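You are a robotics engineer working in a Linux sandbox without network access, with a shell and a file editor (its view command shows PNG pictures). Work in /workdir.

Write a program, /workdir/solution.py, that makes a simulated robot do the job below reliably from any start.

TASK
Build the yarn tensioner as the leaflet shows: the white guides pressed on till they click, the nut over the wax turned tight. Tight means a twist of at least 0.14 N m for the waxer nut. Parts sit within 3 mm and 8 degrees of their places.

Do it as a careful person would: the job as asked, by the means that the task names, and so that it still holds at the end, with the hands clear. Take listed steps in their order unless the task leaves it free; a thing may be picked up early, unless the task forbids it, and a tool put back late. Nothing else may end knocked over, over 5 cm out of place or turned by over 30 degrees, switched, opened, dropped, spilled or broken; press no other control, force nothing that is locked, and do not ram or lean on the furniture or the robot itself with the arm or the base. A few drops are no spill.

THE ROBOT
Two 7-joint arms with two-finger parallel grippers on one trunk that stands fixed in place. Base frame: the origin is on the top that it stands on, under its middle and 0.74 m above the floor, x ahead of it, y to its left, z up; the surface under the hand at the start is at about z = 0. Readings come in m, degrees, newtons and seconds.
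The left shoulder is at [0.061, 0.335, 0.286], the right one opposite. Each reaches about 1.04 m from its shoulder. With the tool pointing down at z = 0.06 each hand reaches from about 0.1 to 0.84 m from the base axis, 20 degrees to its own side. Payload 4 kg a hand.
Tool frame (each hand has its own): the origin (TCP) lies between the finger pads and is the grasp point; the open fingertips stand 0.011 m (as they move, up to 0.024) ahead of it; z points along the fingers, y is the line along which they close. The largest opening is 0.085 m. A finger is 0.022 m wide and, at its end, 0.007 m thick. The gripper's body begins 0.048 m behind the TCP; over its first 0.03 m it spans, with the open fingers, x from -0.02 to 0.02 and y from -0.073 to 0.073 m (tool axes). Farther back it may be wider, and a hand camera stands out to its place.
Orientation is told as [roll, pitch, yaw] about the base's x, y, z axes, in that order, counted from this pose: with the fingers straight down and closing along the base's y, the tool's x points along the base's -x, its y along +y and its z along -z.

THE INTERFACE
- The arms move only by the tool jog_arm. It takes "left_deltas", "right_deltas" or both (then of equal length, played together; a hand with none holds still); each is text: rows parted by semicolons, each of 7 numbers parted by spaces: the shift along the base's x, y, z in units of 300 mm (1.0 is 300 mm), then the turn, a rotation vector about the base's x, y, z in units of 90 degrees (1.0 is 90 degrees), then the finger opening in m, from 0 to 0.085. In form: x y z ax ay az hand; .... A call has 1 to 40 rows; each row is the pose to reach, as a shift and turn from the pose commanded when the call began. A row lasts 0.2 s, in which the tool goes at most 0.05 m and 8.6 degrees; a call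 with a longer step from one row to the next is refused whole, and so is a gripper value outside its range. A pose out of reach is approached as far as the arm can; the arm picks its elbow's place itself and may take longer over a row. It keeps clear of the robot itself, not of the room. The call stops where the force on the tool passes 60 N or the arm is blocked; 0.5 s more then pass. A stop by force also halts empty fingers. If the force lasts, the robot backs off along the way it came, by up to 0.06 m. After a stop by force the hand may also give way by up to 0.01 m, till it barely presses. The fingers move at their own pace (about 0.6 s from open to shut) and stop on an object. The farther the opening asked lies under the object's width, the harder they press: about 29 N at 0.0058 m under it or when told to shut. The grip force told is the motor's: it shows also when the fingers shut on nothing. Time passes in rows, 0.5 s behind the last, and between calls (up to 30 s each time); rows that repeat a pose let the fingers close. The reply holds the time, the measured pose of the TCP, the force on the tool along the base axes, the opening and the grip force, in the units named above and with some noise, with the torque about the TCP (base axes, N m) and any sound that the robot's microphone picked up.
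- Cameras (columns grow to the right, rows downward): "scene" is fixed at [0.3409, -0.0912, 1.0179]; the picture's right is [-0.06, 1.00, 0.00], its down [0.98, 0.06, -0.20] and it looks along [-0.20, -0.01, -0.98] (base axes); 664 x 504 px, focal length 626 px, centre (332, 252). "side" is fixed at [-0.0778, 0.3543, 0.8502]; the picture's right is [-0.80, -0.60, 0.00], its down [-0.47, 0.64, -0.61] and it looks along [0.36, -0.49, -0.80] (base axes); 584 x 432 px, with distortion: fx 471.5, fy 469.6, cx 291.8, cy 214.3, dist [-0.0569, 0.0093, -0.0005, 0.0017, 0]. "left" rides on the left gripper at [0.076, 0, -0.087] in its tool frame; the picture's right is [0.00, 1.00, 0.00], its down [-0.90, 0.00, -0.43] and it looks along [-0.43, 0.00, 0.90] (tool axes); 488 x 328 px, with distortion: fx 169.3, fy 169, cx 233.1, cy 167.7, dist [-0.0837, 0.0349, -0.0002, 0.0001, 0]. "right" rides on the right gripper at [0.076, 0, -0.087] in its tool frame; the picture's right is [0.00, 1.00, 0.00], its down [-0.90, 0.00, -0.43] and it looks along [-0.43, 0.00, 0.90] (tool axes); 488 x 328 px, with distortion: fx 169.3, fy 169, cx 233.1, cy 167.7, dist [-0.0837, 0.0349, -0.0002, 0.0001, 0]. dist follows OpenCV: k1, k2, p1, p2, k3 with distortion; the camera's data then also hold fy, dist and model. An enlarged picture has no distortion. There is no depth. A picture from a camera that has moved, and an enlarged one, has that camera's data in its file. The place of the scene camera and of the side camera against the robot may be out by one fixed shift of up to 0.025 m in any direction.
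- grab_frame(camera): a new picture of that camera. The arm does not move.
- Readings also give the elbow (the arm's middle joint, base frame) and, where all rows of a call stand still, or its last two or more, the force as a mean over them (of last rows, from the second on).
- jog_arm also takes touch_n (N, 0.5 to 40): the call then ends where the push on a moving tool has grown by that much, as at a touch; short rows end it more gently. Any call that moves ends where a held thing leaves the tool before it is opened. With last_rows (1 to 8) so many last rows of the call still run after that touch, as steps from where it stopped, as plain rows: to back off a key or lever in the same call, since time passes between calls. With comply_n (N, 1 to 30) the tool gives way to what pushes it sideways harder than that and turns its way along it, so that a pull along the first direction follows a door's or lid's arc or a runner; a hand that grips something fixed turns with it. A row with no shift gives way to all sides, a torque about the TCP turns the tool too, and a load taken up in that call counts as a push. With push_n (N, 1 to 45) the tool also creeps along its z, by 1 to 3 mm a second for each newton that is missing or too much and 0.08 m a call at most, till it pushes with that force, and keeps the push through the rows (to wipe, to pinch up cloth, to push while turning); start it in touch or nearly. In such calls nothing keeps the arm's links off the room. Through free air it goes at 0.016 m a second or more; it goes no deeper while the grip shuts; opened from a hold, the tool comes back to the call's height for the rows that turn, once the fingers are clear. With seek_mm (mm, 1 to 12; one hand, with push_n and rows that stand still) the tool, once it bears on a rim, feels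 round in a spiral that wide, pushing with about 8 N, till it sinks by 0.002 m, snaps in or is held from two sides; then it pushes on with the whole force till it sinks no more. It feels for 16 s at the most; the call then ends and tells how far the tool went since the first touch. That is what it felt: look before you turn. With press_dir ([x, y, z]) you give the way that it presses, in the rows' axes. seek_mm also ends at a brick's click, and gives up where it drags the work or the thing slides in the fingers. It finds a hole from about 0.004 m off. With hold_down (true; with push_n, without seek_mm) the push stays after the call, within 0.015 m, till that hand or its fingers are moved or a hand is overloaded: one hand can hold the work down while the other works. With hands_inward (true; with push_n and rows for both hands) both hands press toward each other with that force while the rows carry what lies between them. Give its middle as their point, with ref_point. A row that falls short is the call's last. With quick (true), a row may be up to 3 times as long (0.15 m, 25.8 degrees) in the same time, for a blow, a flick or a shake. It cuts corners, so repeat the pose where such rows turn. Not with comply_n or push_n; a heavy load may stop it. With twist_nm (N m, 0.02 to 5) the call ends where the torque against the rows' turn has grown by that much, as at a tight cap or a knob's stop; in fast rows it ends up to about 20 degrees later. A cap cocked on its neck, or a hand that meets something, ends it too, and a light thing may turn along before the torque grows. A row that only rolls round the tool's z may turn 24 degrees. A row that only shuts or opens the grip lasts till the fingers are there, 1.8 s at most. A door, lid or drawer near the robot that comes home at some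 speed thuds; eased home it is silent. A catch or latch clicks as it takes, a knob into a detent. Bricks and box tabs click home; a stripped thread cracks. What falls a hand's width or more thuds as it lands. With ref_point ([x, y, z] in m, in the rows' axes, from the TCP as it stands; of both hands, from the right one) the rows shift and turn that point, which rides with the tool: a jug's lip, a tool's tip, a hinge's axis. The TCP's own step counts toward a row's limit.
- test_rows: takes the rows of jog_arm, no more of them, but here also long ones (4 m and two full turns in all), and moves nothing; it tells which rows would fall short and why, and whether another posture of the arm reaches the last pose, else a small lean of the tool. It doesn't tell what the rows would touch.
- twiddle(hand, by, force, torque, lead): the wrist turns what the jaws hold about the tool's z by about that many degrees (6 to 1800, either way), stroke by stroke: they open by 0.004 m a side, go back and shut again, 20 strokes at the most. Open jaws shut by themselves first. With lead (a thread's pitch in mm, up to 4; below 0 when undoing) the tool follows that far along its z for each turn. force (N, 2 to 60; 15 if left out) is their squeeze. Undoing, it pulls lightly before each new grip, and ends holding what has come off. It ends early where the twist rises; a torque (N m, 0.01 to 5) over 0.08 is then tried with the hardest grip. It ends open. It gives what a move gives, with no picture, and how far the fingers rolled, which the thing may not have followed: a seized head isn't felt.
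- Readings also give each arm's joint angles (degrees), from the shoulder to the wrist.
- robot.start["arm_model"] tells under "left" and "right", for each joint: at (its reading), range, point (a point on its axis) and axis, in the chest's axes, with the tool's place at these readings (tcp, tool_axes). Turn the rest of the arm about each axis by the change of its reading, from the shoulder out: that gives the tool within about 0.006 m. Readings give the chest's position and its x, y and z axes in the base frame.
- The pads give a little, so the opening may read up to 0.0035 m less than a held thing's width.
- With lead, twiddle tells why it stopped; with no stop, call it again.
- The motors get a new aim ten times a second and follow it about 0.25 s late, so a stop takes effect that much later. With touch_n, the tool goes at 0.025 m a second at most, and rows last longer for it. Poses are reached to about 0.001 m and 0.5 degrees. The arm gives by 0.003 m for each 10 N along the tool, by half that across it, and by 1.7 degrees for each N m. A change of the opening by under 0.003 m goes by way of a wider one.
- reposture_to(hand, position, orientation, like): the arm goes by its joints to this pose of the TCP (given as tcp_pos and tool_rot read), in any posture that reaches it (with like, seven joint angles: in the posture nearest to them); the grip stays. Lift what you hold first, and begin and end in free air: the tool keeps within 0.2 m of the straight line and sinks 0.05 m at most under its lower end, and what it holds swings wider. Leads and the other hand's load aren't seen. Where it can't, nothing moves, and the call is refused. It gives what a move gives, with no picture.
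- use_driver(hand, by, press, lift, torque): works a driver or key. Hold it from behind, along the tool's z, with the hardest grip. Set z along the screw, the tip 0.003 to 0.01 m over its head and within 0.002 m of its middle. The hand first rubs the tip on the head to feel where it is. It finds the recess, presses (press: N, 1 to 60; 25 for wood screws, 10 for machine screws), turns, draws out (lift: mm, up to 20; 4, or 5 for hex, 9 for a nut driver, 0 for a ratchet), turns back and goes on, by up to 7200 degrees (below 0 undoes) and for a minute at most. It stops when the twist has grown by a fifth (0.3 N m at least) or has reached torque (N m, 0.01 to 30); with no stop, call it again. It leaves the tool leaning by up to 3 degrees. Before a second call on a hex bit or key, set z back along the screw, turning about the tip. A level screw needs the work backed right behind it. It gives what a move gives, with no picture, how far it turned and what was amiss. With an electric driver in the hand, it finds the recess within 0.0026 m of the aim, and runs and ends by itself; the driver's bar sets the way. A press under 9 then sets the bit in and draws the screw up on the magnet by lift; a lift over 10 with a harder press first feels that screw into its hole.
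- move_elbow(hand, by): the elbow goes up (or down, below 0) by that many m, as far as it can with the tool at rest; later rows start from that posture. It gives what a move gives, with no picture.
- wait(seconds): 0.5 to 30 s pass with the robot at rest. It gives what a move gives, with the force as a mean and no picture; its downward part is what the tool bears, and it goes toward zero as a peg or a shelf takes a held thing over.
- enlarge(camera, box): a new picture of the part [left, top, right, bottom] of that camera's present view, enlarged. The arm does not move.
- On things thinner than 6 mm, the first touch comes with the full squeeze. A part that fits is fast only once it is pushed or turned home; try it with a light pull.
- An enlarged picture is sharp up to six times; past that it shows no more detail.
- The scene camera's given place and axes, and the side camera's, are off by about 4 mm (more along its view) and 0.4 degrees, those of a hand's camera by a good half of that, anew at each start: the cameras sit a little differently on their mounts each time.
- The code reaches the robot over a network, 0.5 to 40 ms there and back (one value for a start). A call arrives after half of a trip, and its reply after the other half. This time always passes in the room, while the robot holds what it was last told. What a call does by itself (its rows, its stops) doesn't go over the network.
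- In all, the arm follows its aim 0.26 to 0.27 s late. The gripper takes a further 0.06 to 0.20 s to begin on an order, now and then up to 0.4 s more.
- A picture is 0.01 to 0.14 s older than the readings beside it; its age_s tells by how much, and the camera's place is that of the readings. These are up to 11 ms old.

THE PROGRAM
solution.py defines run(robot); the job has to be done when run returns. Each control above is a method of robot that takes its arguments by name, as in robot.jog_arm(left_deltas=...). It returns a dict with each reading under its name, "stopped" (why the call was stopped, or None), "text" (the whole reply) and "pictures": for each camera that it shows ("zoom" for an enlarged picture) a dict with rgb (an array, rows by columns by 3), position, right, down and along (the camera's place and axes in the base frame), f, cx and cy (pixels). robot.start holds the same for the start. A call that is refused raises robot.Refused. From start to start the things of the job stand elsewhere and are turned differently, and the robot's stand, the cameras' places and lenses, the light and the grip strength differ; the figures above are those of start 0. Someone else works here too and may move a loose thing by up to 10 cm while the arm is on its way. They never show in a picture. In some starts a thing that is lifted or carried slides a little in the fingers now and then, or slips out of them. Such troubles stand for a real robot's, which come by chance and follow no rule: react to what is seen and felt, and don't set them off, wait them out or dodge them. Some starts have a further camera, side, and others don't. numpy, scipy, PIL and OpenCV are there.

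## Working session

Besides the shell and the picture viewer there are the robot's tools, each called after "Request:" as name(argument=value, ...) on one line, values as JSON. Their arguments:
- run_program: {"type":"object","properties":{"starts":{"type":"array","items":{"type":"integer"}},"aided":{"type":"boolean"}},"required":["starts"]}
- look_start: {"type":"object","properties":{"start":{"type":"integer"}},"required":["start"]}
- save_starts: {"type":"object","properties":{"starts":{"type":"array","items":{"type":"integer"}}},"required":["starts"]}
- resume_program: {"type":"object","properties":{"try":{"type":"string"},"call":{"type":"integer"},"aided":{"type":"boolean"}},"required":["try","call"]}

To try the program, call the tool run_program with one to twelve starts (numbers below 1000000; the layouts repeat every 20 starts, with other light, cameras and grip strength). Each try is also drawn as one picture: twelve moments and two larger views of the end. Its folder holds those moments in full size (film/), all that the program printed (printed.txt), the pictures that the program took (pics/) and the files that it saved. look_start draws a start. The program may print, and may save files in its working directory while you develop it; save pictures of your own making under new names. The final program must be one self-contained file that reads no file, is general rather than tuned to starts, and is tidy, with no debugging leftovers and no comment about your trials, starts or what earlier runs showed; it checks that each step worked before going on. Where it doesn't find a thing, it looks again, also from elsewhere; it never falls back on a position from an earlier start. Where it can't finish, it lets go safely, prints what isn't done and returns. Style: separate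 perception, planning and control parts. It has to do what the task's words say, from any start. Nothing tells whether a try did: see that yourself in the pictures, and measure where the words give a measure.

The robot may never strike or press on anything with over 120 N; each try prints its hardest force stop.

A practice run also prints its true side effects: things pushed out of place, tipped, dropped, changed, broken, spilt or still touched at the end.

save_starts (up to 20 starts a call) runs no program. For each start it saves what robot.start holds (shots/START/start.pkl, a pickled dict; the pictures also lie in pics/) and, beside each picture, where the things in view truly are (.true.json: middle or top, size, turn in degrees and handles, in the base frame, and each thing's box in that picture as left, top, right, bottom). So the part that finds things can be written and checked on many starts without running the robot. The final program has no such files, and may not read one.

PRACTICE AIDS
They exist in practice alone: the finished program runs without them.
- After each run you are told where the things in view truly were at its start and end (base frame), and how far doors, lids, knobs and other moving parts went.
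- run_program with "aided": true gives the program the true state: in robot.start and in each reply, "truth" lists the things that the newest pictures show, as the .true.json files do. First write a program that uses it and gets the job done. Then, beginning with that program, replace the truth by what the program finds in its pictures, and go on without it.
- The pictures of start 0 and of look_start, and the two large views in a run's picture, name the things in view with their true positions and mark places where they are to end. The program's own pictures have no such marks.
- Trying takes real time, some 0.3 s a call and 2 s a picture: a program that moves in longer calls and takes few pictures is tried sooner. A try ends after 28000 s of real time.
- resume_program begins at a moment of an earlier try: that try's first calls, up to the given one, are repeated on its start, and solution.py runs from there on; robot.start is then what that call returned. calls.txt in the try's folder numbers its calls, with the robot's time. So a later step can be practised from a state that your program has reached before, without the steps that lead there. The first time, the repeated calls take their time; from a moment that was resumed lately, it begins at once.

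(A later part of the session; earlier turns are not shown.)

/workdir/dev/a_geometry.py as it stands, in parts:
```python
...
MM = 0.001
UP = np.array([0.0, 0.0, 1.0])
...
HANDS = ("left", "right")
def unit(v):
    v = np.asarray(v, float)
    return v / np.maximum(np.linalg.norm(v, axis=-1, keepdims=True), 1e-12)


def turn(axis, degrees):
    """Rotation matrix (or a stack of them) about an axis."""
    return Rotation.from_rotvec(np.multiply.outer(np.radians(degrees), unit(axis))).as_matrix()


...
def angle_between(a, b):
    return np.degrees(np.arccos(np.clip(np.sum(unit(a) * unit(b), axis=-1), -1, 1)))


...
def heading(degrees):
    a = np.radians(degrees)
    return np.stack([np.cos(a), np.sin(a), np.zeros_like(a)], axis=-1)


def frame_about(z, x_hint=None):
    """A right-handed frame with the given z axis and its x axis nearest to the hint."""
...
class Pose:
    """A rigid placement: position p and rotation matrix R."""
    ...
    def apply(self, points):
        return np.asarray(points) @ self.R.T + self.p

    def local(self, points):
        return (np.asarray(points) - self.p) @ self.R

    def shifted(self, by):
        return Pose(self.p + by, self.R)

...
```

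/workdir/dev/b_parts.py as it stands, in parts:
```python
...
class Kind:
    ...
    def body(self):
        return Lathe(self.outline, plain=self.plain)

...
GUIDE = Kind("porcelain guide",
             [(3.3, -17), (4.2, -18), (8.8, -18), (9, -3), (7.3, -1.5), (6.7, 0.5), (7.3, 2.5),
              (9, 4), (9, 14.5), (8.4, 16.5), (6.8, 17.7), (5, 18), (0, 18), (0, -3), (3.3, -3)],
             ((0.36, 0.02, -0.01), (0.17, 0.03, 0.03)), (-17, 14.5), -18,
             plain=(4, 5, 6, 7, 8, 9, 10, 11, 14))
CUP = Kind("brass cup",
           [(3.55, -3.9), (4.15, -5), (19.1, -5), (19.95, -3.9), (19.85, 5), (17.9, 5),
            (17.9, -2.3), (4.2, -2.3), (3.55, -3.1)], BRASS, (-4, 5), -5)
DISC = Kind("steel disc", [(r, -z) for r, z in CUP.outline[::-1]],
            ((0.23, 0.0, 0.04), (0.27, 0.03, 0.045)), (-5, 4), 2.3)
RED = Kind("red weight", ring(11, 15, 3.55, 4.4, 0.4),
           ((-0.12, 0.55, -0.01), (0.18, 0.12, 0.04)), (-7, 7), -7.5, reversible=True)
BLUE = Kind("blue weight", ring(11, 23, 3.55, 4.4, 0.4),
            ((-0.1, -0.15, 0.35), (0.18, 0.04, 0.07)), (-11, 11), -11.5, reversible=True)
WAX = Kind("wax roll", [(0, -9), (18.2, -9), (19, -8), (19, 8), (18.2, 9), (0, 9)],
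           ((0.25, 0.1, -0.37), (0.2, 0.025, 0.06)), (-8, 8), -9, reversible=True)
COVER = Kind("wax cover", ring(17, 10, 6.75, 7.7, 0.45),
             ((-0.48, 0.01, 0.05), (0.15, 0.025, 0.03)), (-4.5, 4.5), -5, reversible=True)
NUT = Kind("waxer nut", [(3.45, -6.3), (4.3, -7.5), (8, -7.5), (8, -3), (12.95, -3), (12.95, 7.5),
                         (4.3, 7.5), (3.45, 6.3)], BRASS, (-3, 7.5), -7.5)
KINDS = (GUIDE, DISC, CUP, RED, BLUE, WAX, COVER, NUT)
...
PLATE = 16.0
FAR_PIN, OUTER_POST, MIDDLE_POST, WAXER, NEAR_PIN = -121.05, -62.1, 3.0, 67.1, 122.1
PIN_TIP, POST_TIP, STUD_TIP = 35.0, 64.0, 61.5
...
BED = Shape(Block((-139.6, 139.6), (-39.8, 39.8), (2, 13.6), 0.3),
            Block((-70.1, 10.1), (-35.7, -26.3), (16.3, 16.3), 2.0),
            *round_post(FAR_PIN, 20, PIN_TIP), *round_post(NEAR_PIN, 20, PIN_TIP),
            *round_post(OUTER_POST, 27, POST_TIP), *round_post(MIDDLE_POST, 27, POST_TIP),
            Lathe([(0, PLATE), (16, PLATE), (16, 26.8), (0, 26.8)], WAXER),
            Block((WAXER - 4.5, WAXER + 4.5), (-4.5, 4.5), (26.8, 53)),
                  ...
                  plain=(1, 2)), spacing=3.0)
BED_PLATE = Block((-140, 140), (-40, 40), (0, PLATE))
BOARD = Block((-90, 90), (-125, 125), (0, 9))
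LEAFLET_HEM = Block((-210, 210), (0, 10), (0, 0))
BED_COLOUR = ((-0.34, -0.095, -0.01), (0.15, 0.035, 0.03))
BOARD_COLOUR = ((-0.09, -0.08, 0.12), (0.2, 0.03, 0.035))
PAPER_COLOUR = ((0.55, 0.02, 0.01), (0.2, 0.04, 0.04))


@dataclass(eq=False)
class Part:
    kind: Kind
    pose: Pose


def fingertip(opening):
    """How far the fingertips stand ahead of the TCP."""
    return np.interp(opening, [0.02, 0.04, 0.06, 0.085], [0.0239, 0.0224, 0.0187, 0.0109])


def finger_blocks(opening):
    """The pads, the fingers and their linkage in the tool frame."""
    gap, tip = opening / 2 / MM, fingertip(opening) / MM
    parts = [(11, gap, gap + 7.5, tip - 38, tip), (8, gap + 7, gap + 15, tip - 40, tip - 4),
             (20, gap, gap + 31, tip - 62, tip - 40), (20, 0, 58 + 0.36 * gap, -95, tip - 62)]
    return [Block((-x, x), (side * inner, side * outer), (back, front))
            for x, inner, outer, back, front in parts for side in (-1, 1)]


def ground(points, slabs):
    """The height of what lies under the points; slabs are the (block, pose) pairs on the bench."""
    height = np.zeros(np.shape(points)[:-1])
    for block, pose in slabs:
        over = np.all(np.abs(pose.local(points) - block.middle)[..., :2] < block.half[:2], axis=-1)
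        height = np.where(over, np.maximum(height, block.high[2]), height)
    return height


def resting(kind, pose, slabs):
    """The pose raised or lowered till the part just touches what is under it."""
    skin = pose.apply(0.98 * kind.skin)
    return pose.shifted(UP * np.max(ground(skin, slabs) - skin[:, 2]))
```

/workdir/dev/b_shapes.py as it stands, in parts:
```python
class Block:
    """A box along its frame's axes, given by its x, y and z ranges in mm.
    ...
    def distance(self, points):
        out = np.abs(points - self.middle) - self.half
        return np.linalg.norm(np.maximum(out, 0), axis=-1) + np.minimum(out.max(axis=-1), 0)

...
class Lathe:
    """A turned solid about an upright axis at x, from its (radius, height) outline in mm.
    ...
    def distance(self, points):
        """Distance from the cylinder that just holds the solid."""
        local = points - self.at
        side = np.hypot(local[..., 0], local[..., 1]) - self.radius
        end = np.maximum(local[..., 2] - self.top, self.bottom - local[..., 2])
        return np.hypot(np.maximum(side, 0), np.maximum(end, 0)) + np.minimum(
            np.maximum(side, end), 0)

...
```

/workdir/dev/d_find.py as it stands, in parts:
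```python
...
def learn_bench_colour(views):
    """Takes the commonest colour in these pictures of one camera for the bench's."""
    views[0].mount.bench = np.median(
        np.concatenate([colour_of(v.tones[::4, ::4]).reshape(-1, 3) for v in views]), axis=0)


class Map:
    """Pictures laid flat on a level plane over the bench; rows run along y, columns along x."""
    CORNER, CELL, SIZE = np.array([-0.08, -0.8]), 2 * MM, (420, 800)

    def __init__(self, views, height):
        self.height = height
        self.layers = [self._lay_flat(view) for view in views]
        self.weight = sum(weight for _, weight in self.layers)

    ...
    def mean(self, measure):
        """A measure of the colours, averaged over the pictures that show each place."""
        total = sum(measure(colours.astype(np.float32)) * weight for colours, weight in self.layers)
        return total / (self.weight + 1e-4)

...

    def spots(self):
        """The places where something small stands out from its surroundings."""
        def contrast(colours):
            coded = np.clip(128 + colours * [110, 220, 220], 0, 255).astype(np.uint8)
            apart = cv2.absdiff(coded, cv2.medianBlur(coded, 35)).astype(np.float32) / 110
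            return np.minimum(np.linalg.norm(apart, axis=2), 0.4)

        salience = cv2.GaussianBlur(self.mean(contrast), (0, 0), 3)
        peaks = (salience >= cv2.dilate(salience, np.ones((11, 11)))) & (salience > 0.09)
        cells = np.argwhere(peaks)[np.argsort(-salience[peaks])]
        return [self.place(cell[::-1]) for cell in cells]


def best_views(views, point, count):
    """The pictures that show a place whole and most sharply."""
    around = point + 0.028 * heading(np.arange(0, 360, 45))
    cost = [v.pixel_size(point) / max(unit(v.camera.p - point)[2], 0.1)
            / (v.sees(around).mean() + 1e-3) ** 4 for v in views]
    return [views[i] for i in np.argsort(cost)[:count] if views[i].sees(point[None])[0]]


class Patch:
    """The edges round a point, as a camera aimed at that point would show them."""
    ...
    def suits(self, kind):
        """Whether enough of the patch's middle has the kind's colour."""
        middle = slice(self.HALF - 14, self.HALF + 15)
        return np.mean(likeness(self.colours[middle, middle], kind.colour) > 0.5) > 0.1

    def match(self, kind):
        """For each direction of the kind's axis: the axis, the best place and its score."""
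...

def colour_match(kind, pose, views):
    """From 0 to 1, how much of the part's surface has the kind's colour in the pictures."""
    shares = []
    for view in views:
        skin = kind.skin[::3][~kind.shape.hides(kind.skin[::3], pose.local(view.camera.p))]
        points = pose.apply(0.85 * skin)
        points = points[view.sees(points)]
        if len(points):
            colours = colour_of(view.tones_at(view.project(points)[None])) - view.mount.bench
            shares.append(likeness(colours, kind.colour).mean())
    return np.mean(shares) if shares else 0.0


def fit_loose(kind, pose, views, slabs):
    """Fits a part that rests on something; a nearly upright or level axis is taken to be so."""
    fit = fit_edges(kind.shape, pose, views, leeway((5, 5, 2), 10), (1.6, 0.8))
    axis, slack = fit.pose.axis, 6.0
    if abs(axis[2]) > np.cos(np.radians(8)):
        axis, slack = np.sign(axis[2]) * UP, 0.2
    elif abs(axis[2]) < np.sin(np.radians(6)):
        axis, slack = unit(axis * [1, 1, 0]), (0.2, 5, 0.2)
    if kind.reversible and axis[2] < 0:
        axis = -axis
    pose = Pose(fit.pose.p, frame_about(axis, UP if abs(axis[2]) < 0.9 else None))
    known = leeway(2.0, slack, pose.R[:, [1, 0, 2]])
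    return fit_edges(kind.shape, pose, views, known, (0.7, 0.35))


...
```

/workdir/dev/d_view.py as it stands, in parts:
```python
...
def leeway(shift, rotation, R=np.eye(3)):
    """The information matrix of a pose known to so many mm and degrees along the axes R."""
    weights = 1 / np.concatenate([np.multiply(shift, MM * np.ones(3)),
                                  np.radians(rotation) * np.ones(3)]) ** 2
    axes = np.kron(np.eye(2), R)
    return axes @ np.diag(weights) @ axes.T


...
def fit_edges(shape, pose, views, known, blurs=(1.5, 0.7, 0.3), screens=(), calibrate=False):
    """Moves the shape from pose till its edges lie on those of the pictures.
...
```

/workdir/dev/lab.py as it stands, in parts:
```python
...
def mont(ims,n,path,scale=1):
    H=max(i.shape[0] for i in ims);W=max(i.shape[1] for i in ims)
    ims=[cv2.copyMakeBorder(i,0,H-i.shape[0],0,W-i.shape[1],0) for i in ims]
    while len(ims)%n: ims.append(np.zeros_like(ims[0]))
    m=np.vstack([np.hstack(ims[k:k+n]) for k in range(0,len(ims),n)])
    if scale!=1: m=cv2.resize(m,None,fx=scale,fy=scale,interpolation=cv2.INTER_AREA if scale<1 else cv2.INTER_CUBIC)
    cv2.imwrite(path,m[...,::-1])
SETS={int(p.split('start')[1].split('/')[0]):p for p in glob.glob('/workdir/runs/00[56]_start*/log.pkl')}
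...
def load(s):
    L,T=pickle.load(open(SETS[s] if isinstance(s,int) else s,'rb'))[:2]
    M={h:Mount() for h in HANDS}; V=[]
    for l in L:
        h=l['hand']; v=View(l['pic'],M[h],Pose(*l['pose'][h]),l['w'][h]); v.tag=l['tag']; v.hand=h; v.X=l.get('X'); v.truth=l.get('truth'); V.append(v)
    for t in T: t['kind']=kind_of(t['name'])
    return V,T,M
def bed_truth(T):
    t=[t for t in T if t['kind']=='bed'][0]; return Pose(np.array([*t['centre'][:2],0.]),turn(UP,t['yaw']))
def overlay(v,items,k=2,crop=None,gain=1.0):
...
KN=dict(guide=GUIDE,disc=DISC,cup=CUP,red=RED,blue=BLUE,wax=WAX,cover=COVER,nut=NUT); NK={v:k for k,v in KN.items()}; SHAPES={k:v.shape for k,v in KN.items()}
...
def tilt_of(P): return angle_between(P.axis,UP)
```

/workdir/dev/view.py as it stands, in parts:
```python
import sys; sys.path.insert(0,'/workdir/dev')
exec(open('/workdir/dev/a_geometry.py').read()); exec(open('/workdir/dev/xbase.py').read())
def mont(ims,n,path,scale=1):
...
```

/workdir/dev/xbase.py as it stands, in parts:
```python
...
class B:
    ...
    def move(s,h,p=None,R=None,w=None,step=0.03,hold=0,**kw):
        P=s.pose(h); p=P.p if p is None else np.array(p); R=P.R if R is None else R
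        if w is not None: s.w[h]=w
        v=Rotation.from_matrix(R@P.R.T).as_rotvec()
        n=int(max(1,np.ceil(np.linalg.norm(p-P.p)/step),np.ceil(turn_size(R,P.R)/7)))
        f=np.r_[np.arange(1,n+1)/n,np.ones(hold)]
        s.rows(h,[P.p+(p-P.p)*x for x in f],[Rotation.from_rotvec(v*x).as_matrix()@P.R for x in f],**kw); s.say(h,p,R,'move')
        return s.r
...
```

```bash
cd /workdir/dev; python - <<'E'
s=open('b_parts.py').read()
i=s.index('BED_PLATE = Block')
s=s[:i]+'''BED_PLATE = Block((-140, 140), (-40, 40), (0, PLATE))
BOARD = Block((-90, 90), (-125, 125), (0, 9))
BED_COLOUR = ((-0.34, -0.095, -0.01), (0.15, 0.035, 0.03))
BOARD_COLOUR = ((-0.09, -0.08, 0.12), (0.2, 0.03, 0.035))
PAPER_COLOUR = ((0.55, 0.02, 0.01), (0.2, 0.04, 0.04))


@dataclass(frozen=True, eq=False)
class Seat:
    """The place of a part on the bed: its middle, and the tip of the post it goes over (mm)."""
    kind: Kind
    where: str
    x: float
    height: float
    tip: float

    def __str__(self):
        return f"the {self.kind.name} on the {self.where}"

    @property
    def pose(self):
        return Pose(np.array([self.x, 0, self.height]) * MM, np.eye(3))

    @property
    def travel(self):
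        """How far the part goes down from where its hole meets the tip."""
        return (self.tip - self.height - self.kind.mouth) * MM


STEPS = (Seat(GUIDE, "pin by the outer post", FAR_PIN, 38.0, PIN_TIP),
         Seat(GUIDE, "pin by the waxer", NEAR_PIN, 38.0, PIN_TIP),
         Seat(DISC, "outer post", OUTER_POST, 24.7, POST_TIP),
         Seat(DISC, "middle post", MIDDLE_POST, 24.7, POST_TIP),
         Seat(CUP, "outer post", OUTER_POST, 34.7, POST_TIP),
         Seat(CUP, "middle post", MIDDLE_POST, 34.7, POST_TIP),
         Seat(RED, "outer post", OUTER_POST, 39.9, POST_TIP),
         Seat(BLUE, "middle post", MIDDLE_POST, 43.9, POST_TIP),
         Seat(WAX, "square post", WAXER, 36.0, STUD_TIP),
         Seat(COVER, "square post", WAXER, 50.0, STUD_TIP),
         Seat(NUT, "waxer's stud", WAXER, 62.5, STUD_TIP))

# The leaflet's frame lies in the middle of its lower edge, with y away from the robot.
LEAFLET_HEM = Block((-210, 210), (0, 10), (0, 0))
LEAFLET_LEAN = Pose(np.zeros(3), turn([1, 0, 0], -36))
LEAFLET = Block((-225, 225), (0, 250), (0, 335))
WALLS = (Block((216, 999), (-999, 999), (0, 999)), Block((-999, 999), (-999, -630), (0, 999)),
         Block((-34, 999), (-999, 999), (740, 999)))
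BENCH = Block((-999, 1999), (-1999, 1999), (-99, 0))
MAST = (Lathe([(0, 0), (52, 0), (52, 80), (0, 80)]), Block((-40, 72), (-32, 32), (70, 115)),
        Lathe([(0, 0), (30, 0), (30, 1100), (0, 1100)]))
ARM_FOOT = Lathe([(0, 0), (52, 0), (52, 335), (0, 335)])

HAND_BODY = (Block((-36, 36), (-38, 38), (-135, -80)), Block((30, 105), (-16, 16), (-125, -80)),
             Block((0, 92), (-50, 50), (-162, -133)))
OPEN = 0.085


def fingertip(opening):
    """How far the fingertips stand ahead of the TCP."""
    return np.interp(opening, [0.02, 0.04, 0.06, OPEN], [0.0239, 0.0224, 0.0187, 0.0109])


def finger_blocks(opening):
    """The pads, the fingers and their linkage in the tool frame."""
    gap, tip = opening / 2 / MM, fingertip(opening) / MM
    parts = [(11, gap, gap + 7.5, tip - 38, tip), (8, gap + 7, gap + 15, tip - 40, tip - 4),
             (20, gap, gap + 31, tip - 62, tip - 40), (20, 0, 58 + 0.36 * gap, -95, tip - 62)]
    return [Block((-x, x), (side * inner, side * outer), (back, front))
            for x, inner, outer, back, front in parts for side in (-1, 1)]


def clearance(obstacles, clouds, radii=0.0, enough=0.03):
    """How far each cloud of balls stays from the obstacles, told up to enough.

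    Obstacles are (solid, pose, gap) triples; their gaps are counted as part of them."""
    middles = clouds.mean(axis=1)
    sizes = np.max(np.linalg.norm(clouds - middles[:, None], axis=2) + radii, axis=1)
    least = np.full(len(clouds), enough)
    for solid, pose, gap in obstacles:
        near = solid.distance(pose.local(middles)) - sizes - gap < least
        if near.any():
            distances = solid.distance(pose.local(clouds[near])) - radii - gap
            least[near] = np.minimum(least[near], distances.min(axis=1))
    return least


@dataclass(eq=False)
class Part:
    kind: Kind
    pose: Pose

    @property
    def skin(self):
        return self.pose.apply(self.kind.skin)


@dataclass
class Scene:
    """What is known of the bench: where things lie, and which seats of the bed are filled."""
    feet: list
    leaflet: Pose = None
    bed: Pose = None
    boards: list = field(default_factory=list)
    loose: list = field(default_factory=list)
    built: list = field(default_factory=list)

    def missing(self, kind):
        """How many parts of a kind are neither built in nor known to lie somewhere."""
        return (sum(seat.kind is kind for seat in STEPS)
                - sum(thing.kind is kind for thing in self.built + self.loose))

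    def slabs(self):
        return [(BOARD, pose) for pose in self.boards] + [(BED_PLATE, self.bed)] * bool(self.bed)

    def resting(self, kind, pose):
        """The pose raised or lowered till the part just touches the bench, a board or the bed."""
        skin = pose.apply(0.98 * kind.skin)
        ground = np.zeros(len(skin))
        for block, at in self.slabs():
            over = np.all(np.abs(at.local(skin)[:, :2]) < block.half[:2], axis=1)
            ground[over] = np.maximum(ground[over], block.high[2])
        return pose.shifted(UP * np.max(ground - skin[:, 2]))

    def room(self):
        """The obstacles that are large and never move."""
        solids = [(solid, IDENTITY) for solid in MAST] + [(ARM_FOOT, at) for at in self.feet]
        if self.leaflet:
            solids += [(LEAFLET, self.leaflet @ LEAFLET_LEAN)]
            solids += [(wall, IDENTITY.shifted(self.leaflet.p)) for wall in WALLS]
        return [(solid, pose, 10 * MM) for solid, pose in solids]

    def ground(self):
        return [(solid, pose, 1.3 * MM) for solid, pose in [(BENCH, IDENTITY)] + self.slabs()]

    def assembly(self):
        """The posts of the bed and the parts on them, as obstacles."""
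        if not self.bed:
            return []
        return ([(solid, self.bed, 1.0 * MM) for solid in BED.solids[2:]]
                + [(seat.kind.body, self.bed @ seat.pose, 1.0 * MM) for seat in self.built])

    def obstacles(self, but=None):
        parts = [(part.kind.body, part.pose, 2.5 * MM) for part in self.loose if part is not but]
        return self.room() + self.ground() + self.assembly() + parts
'''
open('b_parts.py','w').write(s)
s=open('a_geometry.py').read().rstrip()+'''


IDENTITY = Pose(np.zeros(3), np.eye(3))


'''
open('a_geometry.py','w').write(s)

s=open('d_find.py').read()
i=s.index('    def spots(self):'); j=s.index('def best_views')
s=s[:i]+'''    def spots(self):
        """The places where something stands out from its surroundings, as a blob or by detail."""
        places = []
        for size, cap, blur, least in ((35, 0.4, 3, 0.09), (9, 0.15, 4, 0.016)):
            def contrast(colours):
                coded = np.clip(128 + colours * [110, 220, 220], 0, 255).astype(np.uint8)
                apart = cv2.absdiff(coded, cv2.medianBlur(coded, size)).astype(np.float32) / 110
                return np.clip(np.linalg.norm(apart, axis=2) - 0.02, 0, cap)

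            salience = cv2.GaussianBlur(self.mean(contrast), (0, 0), blur)
            peaks = (salience >= cv2.dilate(salience, np.ones((11, 11)))) & (salience > least)
            for cell in np.argwhere(peaks)[np.argsort(-salience[peaks])]:
                place = self.place(cell[::-1])
                if all(np.linalg.norm(place - other) > 10 * MM for other in places):
                    places.append(place)
        return places


'''+s[j:]
i=s.index('def fit_loose')
s=s[:i]+'''def fit_loose(kind, pose, views):
    """Fits a part that rests on something; a nearly upright or level axis is taken to be so."""
    fit = fit_edges(kind.shape, pose, views, leeway((5, 5, 2), 10), (1.6, 0.8))
    axis, slack = fit.pose.axis, 6.0
    if abs(axis[2]) > np.cos(np.radians(8)):
        axis, slack = np.sign(axis[2]) * UP, 0.2
    elif abs(axis[2]) < np.sin(np.radians(6)):
        axis, slack = unit(axis * [1, 1, 0]), (0.2, 5, 0.2)
    if kind.reversible and axis[2] < 0:
        axis = -axis
    pose = Pose(fit.pose.p, frame_about(axis, UP if abs(axis[2]) < 0.9 else None))
    known = leeway(2.0, slack, pose.R[:, [1, 0, 2]])
    return fit_edges(kind.shape, pose, views, known, (0.7, 0.35))


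def credibility(part, fit, views, scene):
    """How well the pictures bear a part out, less if it would float or cut into something."""
    gap = clearance(scene.obstacles(), part.skin[None])[0]
    usual = np.interp(part.pose.axis[2], [-0.3, -0.2, 0.99, 0.995], [0.9, 1, 1, 1.06])
    return (fit.score * (0.6 + 0.4 * colour_match(part, views)) * usual
            - 15 * max(abs(gap + 1.3 * MM) - 4 * MM, 0))


def recognise(kind, patch, views, scene):
    """The likely poses of such a part in the patch, as (credibility, part) pairs."""
    axes, places, scores = patch.match(kind)
    upright = np.argmin(angle_between(axes, UP))
    tries = [(UP, places[upright])] if scores[upright] > max(0.6 * scores.max(), 0.12) else []
    for i in np.argsort(-scores):
        if len(tries) == 3 or scores[i] < max(0.8 * scores.max(), 0.15):
            break
        if all(angle_between(axes[i], axis) > 22 for axis, _ in tries):
            tries.append((axes[i], places[i]))
    for axis, place in tries:
        pose, ray = Pose(place, frame_about(axis)), place - patch.eye
        for _ in range(2):
            pose = pose.shifted(ray * (scene.resting(kind, pose).p - pose.p)[2] / ray[2])
        fit = fit_loose(kind, pose, views)
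        yield credibility(Part(kind, fit.pose), fit, views, scene), Part(kind, fit.pose)


def examine(point, views, scene):
    """The likeliest part near a point, with its credibility; None if nothing is there."""
    views = best_views(views, point, 3)
    patches = [Patch(view, point) for view in views]
    found = [guess for kind in KINDS
             if scene.missing(kind) > 0 and any(patch.suits(kind) for patch in patches)
             for guess in recognise(kind, patches[0], views, scene)]
    return max(found, key=lambda guess: guess[0], default=(0.0, None))


def find_parts(views, scene):
    """Adds the missing parts that these pictures show to the scene; returns doubtful places."""
    guesses = []
    for spot in Map(views, 12 * MM).spots():
        taken = scene.obstacles() + [(part.kind.body, part.pose, 8 * MM)
                                     for score, part in guesses if score > 0.5]
        if clearance(taken, spot[None, None] + [0, 0, 7 * MM])[0] > 0 and spot[0] > -0.02:
            guesses.append(examine(spot, views, scene))
        guesses = [guess for guess in guesses if guess[0] > 0.12]
    doubtful = []
    for score, part in sorted(guesses, key=lambda guess: -guess[0]):
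        if any(other.kind.body.distance(other.pose.local(part.skin)).min() < -3 * MM
               for other in scene.loose):
            continue
        if score > 0.3 and scene.missing(part.kind) > 0:
            scene.loose.append(part)
        else:
            doubtful.append(part.pose.p)
        part.score = score
    return doubtful
'''
s=s.replace('''def colour_match(kind, pose, views):''','''def colour_match(part, views):''').replace('''    shares = []
    for view in views:
        skin = kind.skin''','''    kind, pose, shares = part.kind, part.pose, []
    for view in views:
        skin = kind.skin''')
open('d_find.py','w').write(s)
E
cd /workdir; cat >> dev/lab.py <<'E'
def scene_of(T,parts=False):
    sc=Scene([IDENTITY.shifted([.06,y,0]) for y in(.33,-.33)])
    flat=lambda t:Pose(np.array([*t['centre'][:2],0.]),turn(UP,t['yaw']))
    sc.boards=[flat(t) for t in T if t['kind']=='board']; sc.bed=bed_truth(T)
    L=flat([t for t in T if t['kind']=='leaflet'][0]); sc.leaflet=L.shifted(L.R@[0,-.096,0])
    return sc
E
cat > tmp/t14.py <<'E'
exec(open('/workdir/dev/lab.py').read())
CAL=pickle.load(open('tmp/cal2.pkl','rb'))
for s in [int(a) for a in sys.argv[1:]] or sorted(SETS):
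    V,T,M=load(s); t0=time.time()
    for h in HANDS:
        learn_bench_colour([v for v in V if v.hand==h and v.tag=='survey'])
        if (s,h) in CAL: M[h].error=CAL[s,h][1]
    vs=[v for v in V if v.tag=='survey']; sc=scene_of(T)
    n=[0]; ex=globals().setdefault('ex',examine)
    def examine(*a): n[0]+=1; return ex(*a)
    d=find_parts(vs,sc); out=[]
    for t in T:
        if t['kind'] not in KN: continue
        p=min(sc.loose,key=lambda p:np.linalg.norm(p.pose.p-t['centre'])); e=np.linalg.norm(p.pose.p-t['centre'])*1e3
        if e>8 or NK[p.kind]!=t['kind'] or abs(tilt_of(p.pose)-t['tilt'])>8 or p.score<.42: out.append(f"{t['kind']}/{t['tilt']}->{NK[p.kind]}/{tilt_of(p.pose):.0f} e{e:.0f} s{p.score:.2f}")
    for p in sc.loose:
        if min(np.linalg.norm(p.pose.p-t['centre']) for t in T)>.015: out.append(f'FALSE {NK[p.kind]} {p.pose.p} {p.score:.2f}')
    print(s,len(sc.loose),'doubt',len(d),'examined',n[0],round(time.time()-t0),'s',out,flush=True)
E
export OMP_NUM_THREADS=1; (python tmp/t14.py 0 1 2 3 4 5 6 7 > tmp/o1 2>&1 & python tmp/t14.py 8 9 10 11 12 13 14 15 > tmp/o2 2>&1; wait); cat tmp/o1 tmp/o2
```

```text
0 11 doubt 48 examined 68 78 s ['red/0->red/10 e3 s0.51', 'disc/0->disc/13 e3 s0.53']
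1 11 doubt 42 examined 62 61 s []
2 11 doubt 52 examined 70 77 s ['disc/0->red/0 e87 s0.53']
3 11 doubt 45 examined 64 63 s ['cover/0->cover/90 e241 s0.48', 'guide/0->guide/16 e5 s0.33', 'guide/0->guide/0 e1 s0.37', 'FALSE cover [ 0.29 -0.4   0.03] 0.48']
4 11 doubt 56 examined 70 58 s ['disc/0->disc/38 e8 s0.67', 'cup/0->cup/19 e2 s0.66']
5 11 doubt 55 examined 67 71 s []
6 11 doubt 43 examined 65 68 s ['cup/0->nut/0 e126 s0.66', 'FALSE cup [ 0.21 -0.16  0.03] 0.54']
7 11 doubt 47 examined 63 77 s ['disc/0->disc/12 e10 s0.72', 'cup/0->disc/0 e187 s0.63']
8 11 doubt 45 examined 63 67 s ['disc/17->cup/0 e103 s0.61', 'nut/0->nut/15 e2 s0.63']
9 11 doubt 52 examined 68 71 s ['cup/0->cup/0 e114 s0.67']
10 11 doubt 48 examined 67 69 s ['disc/0->disc/11 e4 s0.64', 'guide/0->guide/20 e4 s0.41']
11 11 doubt 51 examined 65 65 s ['disc/0->wax/0 e111 s0.68']
12 11 doubt 52 examined 77 65 s ['guide/0->guide/0 e2 s0.42']
13 10 doubt 55 examined 75 72 s ['cover/0->cover/0 e8 s0.48', 'guide/0->blue/0 e68 s0.46', 'guide/0->guide/0 e5 s0.38']
14 11 doubt 48 examined 63 73 s ['disc/0->blue/0 e58 s0.64', 'cup/0->cup/0 e94 s0.59', 'guide/0->guide/19 e9 s0.40']
15 11 doubt 47 examined 62 72 s ['cup/0->cup/0 e110 s0.62']
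```

```bash
cd /workdir; python - <<'E'
s=open('dev/d_find.py').read()
s=s.replace('''        if any(other.kind.body.distance(other.pose.local(part.skin)).min() < -3 * MM
               for other in scene.loose):''','''        core = part.pose.apply(0.6 * part.kind.skin)
        if any(other.kind.body.distance(other.pose.local(core)).min() < 0 for other in scene.loose):''')
open('dev/d_find.py','w').write(s)
E
cat > tmp/t16.py <<'E'
exec(open('/workdir/dev/lab.py').read())
ims=[]
for s in [int(a) for a in sys.argv[1:]]:
    V,T,M=load(s); t0=time.time()
    for h in HANDS: learn_bench_colour([v for v in V if v.hand==h and v.tag=='survey'])
    vs=[v for v in V if v.tag=='survey']; sc=scene_of(T)
    m=Map(vs,.012); S=[p for p in m.spots() if clearance(sc.obstacles(), p[None, None] + [0, 0, 7 * MM])[0] > 0 and p[0]>-.02]
    im=np.dstack([m.mean(lambda c:c[...,i]) for i in range(3)]); g=im[...,0]-(im[...,1]+im[...,2])/3; im=np.uint8(np.clip(140*np.exp(np.dstack([g+im[...,1],g,g+im[...,2]]))-30,0,255)).copy()
    for p in S: cv2.circle(im,tuple(np.int32((p[:2]-m.CORNER)/m.CELL)),3,(255,0,255))
    ims.append(im)
mont(ims,4,'tmp/a.png')
E
python tmp/t16.py 3 6 13 14 && echo ok
```

```text
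ok
```

View /workdir/tmp/a.png

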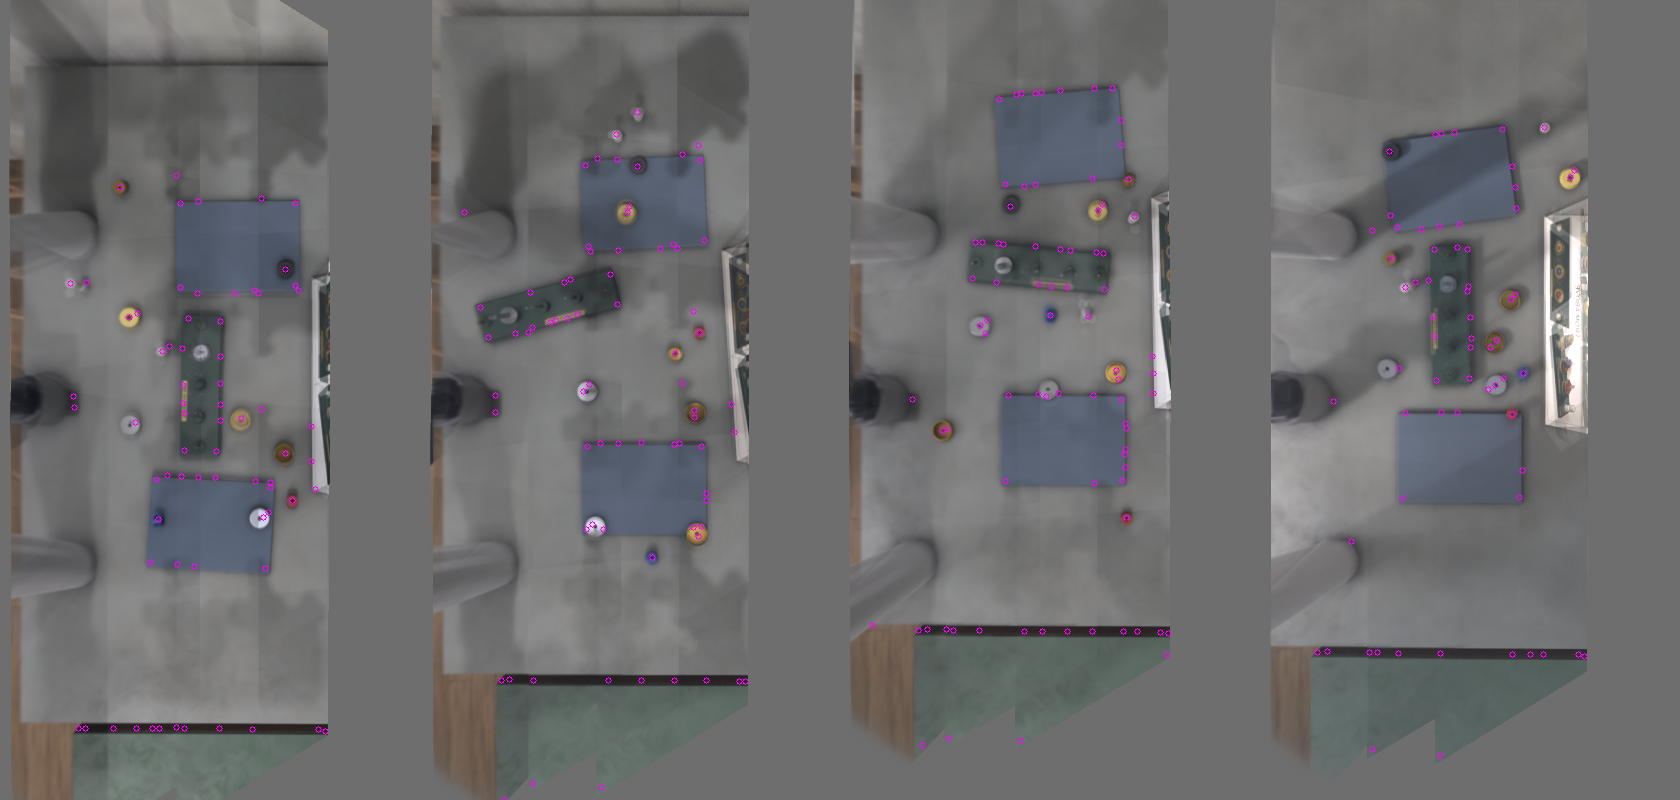

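```bash
cd /workdir; python - <<'E'
s=open('dev/d_find.py').read()
s=s.replace('''            peaks = (salience >= cv2.dilate''','''            salience -= 0.8 * ridges(salience, 20)
            peaks = (salience >= cv2.dilate''')
s=s.replace('((35, 0.4, 3, 0.09), (9, 0.15, 4, 0.016))','((35, 0.4, 3, 0.07), (9, 0.15, 4, 0.013))')
s=s.replace('''class Map:''','''def ridges(image, half):
    """What remains of an image where straight lines, 2 * half cells long, fit under it."""
    ends = np.round(half * heading(np.arange(0, 180, 10))[:, :2]).astype(int)
    lines = [cv2.line(np.zeros((2 * half + 1,) * 2, np.uint8), half + end, half - end, 1)
             for end in ends]
    return np.max([cv2.morphologyEx(image, cv2.MORPH_OPEN, line) for line in lines], axis=0)


class Map:''')
s=s.replace("and spot[0] > -0.02:","and scene.on_bench(spot):")
open('dev/d_find.py','w').write(s)
s=open('dev/b_parts.py').read()
s=s.replace('''    def slabs(self):''','''    def on_bench(self, point):
        return point[0] > -0.04 and point[1] - self.leaflet.p[1] < 0.65

    def slabs(self):''')
open('dev/b_parts.py','w').write(s)
E
export OMP_NUM_THREADS=1; (python tmp/t14.py 0 1 2 3 4 5 6 7 > tmp/o1 2>&1 & python tmp/t14.py 8 9 10 11 12 13 14 15 > tmp/o2 2>&1; wait); cat tmp/o1 tmp/o2
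```

```text
0 11 doubt 20 examined 37 44 s ['red/0->red/10 e3 s0.51']
1 11 doubt 17 examined 35 43 s []
2 11 doubt 18 examined 38 50 s []
3 11 doubt 23 examined 38 42 s ['cup/0->cup/10 e3 s0.53', 'guide/0->guide/16 e5 s0.33', 'guide/0->guide/0 e1 s0.37']
4 11 doubt 18 examined 37 44 s ['disc/0->disc/38 e8 s0.67', 'cup/0->cup/19 e2 s0.66']
5 11 doubt 22 examined 37 35 s []
6 11 doubt 27 examined 41 30 s ['cup/0->nut/0 e126 s0.66', 'FALSE cup [ 0.21 -0.16  0.03] 0.54']
7 11 doubt 22 examined 41 33 s ['disc/0->disc/12 e9 s0.71']
8 11 doubt 15 examined 31 35 s ['nut/0->nut/15 e2 s0.63']
9 11 doubt 20 examined 37 44 s []
10 11 doubt 17 examined 37 43 s ['disc/0->disc/11 e4 s0.64', 'guide/55->guide/34 e12 s0.41', 'guide/0->guide/20 e4 s0.41']
11 11 doubt 20 examined 39 41 s []
12 11 doubt 25 examined 42 47 s ['guide/0->guide/0 e2 s0.42']
13 10 doubt 20 examined 35 38 s ['cover/0->cover/0 e8 s0.48', 'guide/0->blue/0 e68 s0.46', 'guide/0->guide/0 e5 s0.38', 'nut/46->nut/48 e8 s0.44']
14 11 doubt 19 examined 35 32 s ['guide/0->guide/19 e9 s0.39']
15 11 doubt 24 examined 40 30 s []
```

```bash
cd /workdir; python - <<'E'
s=open('dev/d_find.py').read()
s=s.replace('''    usual = np.interp(part.pose.axis[2], [-0.3, -0.2, 0.99, 0.995], [0.9, 1, 1, 1.06])
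''','''    usual = np.interp(part.pose.axis[2], [-0.3, -0.2, 0.99, 0.995], [0.9, 1, 1, 1.1])
    usual *= 0.75 if BED_PLATE.distance(scene.bed.local(part.pose.p * [1, 1, 0])) < 1 * MM else 1
''')
open('dev/d_find.py','w').write(s)
E
cat > tmp/t17.py <<'E'
exec(open('/workdir/dev/lab.py').read())
CAL=pickle.load(open('tmp/cal2.pkl','rb')); rng=np.random.default_rng(0); ims=[]; R=[]
for s in [int(a) for a in sys.argv[2:]] or sorted(SETS):
    V,T,M=load(s)
    for h in HANDS:
        learn_bench_colour([v for v in V if v.hand==h and v.tag=='survey'])
        if (s,h) in CAL: M[h].error=CAL[s,h][1]
    sc=scene_of(T)
    for t in T:
        if t['kind'] not in KN: continue
        vs=[v for v in V if v.tag==t['name'] and np.linalg.norm(v.X-t['centre'])<.002]
        if not vs: continue
        p=np.array(t['centre'])+[*rng.normal(0,.003,2),0]; t0=time.time()
        bv=best_views(vs,p,3); P=[Patch(v,p) for v in bv]
        f=sorted([g for k in KINDS if any(q.suits(k) for q in P) for g in recognise(k,P[0],bv,sc)],key=lambda g:-g[0])
        a,pt=f[0]; e=(pt.pose.p-t['centre'])*1e3
        alt=next(((round(float(x),2),NK[q.kind],round(tilt_of(q.pose))) for x,q in f if q.kind is not pt.kind or angle_between(q.pose.axis,pt.pose.axis)>12),(0,))
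        bad=NK[pt.kind]!=t['kind'] or abs(tilt_of(pt.pose)-t['tilt'])>3.5 or np.abs(e).max()>3.5 or a-alt[0]<.08 or a<.5
        R.append((t['kind'],a,*e))
        if bad:
            print(s,t['kind'],t['tilt'],len(vs),'->',NK[pt.kind],round(tilt_of(pt.pose)),e.round(1),round(a,2),alt,round(time.time()-t0,1),flush=True)
            for v in (vs*2)[:2]: ims.append(cv2.resize(overlay(v,[(pt.kind.shape,pt.pose)],2,(np.array(t['centre']),.035)),(230,230)))
for k in KN:
    A=np.array([r[1:] for r in R if r[0]==k])
    if len(A): print(k,len(A),np.median(A,0),A.std(0))
mont(ims,8,sys.argv[1])
E
export OMP_NUM_THREADS=1; (python tmp/t17.py tmp/a.png 0 1 2 3 4 5 6 7 > tmp/o1 2>&1 & python tmp/t17.py tmp/b.png 8 9 10 11 12 13 14 15 > tmp/o2 2>&1; wait); cat tmp/o1 tmp/o2
```

```text
0 disc 0 1 -> disc 5 [-1.3  0.8 -2.7] 0.64 (0.34, 'disc', 152) 0.5
0 guide 90 2 -> guide 90 [ 0.8 -1.  -3.8] 0.51 (0.44, 'guide', 90) 0.6
3 cup 0 1 -> cup 13 [ 0.2  1.3 -1.3] 0.59 (0.37, 'cup', 130) 0.3
6 guide 0 2 -> guide 28 [-5.5  3.2  2.3] 0.35 (0.21, 'cover', 75) 0.6
7 cup 0 1 -> cup 12 [-1.2  1.  -0.2] 0.65 (0.5, 'nut', 54) 0.3
guide 12 [ 0.73  0.01  0.12 -0.41] [0.14 1.62 1.01 1.64]
disc 12 [ 0.7  -0.65  0.84 -0.91] [0.05 1.02 1.39 1.24]
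cup 14 [ 0.73  0.13  0.89 -0.23] [0.05 0.94 1.06 0.83]
red 7 [ 0.69 -0.88  0.12 -1.59] [0.02 0.91 1.09 0.72]
blue 5 [ 0.66  0.81 -0.14 -0.32] [0.04 1.5  0.58 1.04]
wax 3 [0.75 0.33 0.15 0.18] [0.03 0.51 0.21 0.41]
cover 6 [ 0.65 -0.18 -0.18 -1.  ] [0.05 0.95 0.48 0.73]
nut 7 [ 0.77  0.2  -0.19 -0.64] [0.02 0.89 0.67 0.61]
9 cup 0 1 -> cup 13 [-0.8 -1.4 -1.1] 0.6 (0.48, 'nut', 0) 0.3
11 cup 0 1 -> cup 13 [ 1.  -0.9 -1.3] 0.58 (0.41, 'cup', 148) 0.3
13 disc 18 2 -> disc 23 [-1.5  1.4  5.3] 0.45 (0.34, 'disc', 169) 0.7
13 cup 0 1 -> cup 13 [-1.9  1.   2.4] 0.61 (0.48, 'cup', 147) 0.3
13 cup 0 1 -> cup 0 [-2.5  2.4  3.9] 0.73 (0.5, 'cup', 147) 0.3
13 wax 0 1 -> wax 0 [ 3.  -1.3  6.6] 0.71 (0.49, 'wax', 23) 0.4
13 guide 0 2 -> guide 0 [-2.5  2.1  8.6] 0.44 (0.15, 'cover', 44) 0.6
13 guide 0 2 -> guide 9 [-0.9 -0.3  1.5] 0.39 (0.16, 'cover', 42) 0.6
13 nut 46 2 -> nut 44 [ 1.1 -0.6 -0.2] 0.42 (0.2, 'cover', 0) 1.4
15 cup 0 1 -> cup 10 [-0.2 -0.7 -1.4] 0.59 (0.42, 'nut', 0) 0.3
guide 10 [ 0.72 -0.   -0.2   0.72] [0.14 0.87 0.76 2.54]
disc 11 [ 0.71 -1.51  0.23 -0.2 ] [0.09 1.46 0.83 1.89]
cup 13 [ 0.72 -0.39 -0.14 -0.36] [0.07 1.22 1.23 1.52]
red 6 [ 0.71 -1.6   0.12 -0.79] [0.02 1.06 0.72 1.32]
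blue 7 [ 0.68 -0.21  0.12 -0.86] [0.02 1.11 0.96 1.21]
wax 4 [ 0.73  0.93 -0.38  0.37] [0.04 1.07 0.67 2.91]
cover 4 [ 0.71 -0.25 -0.08 -0.45] [0.03 0.23 0.26 1.01]
nut 5 [ 0.75  0.62 -0.09 -0.39] [0.13 0.44 0.4  0.78]
```

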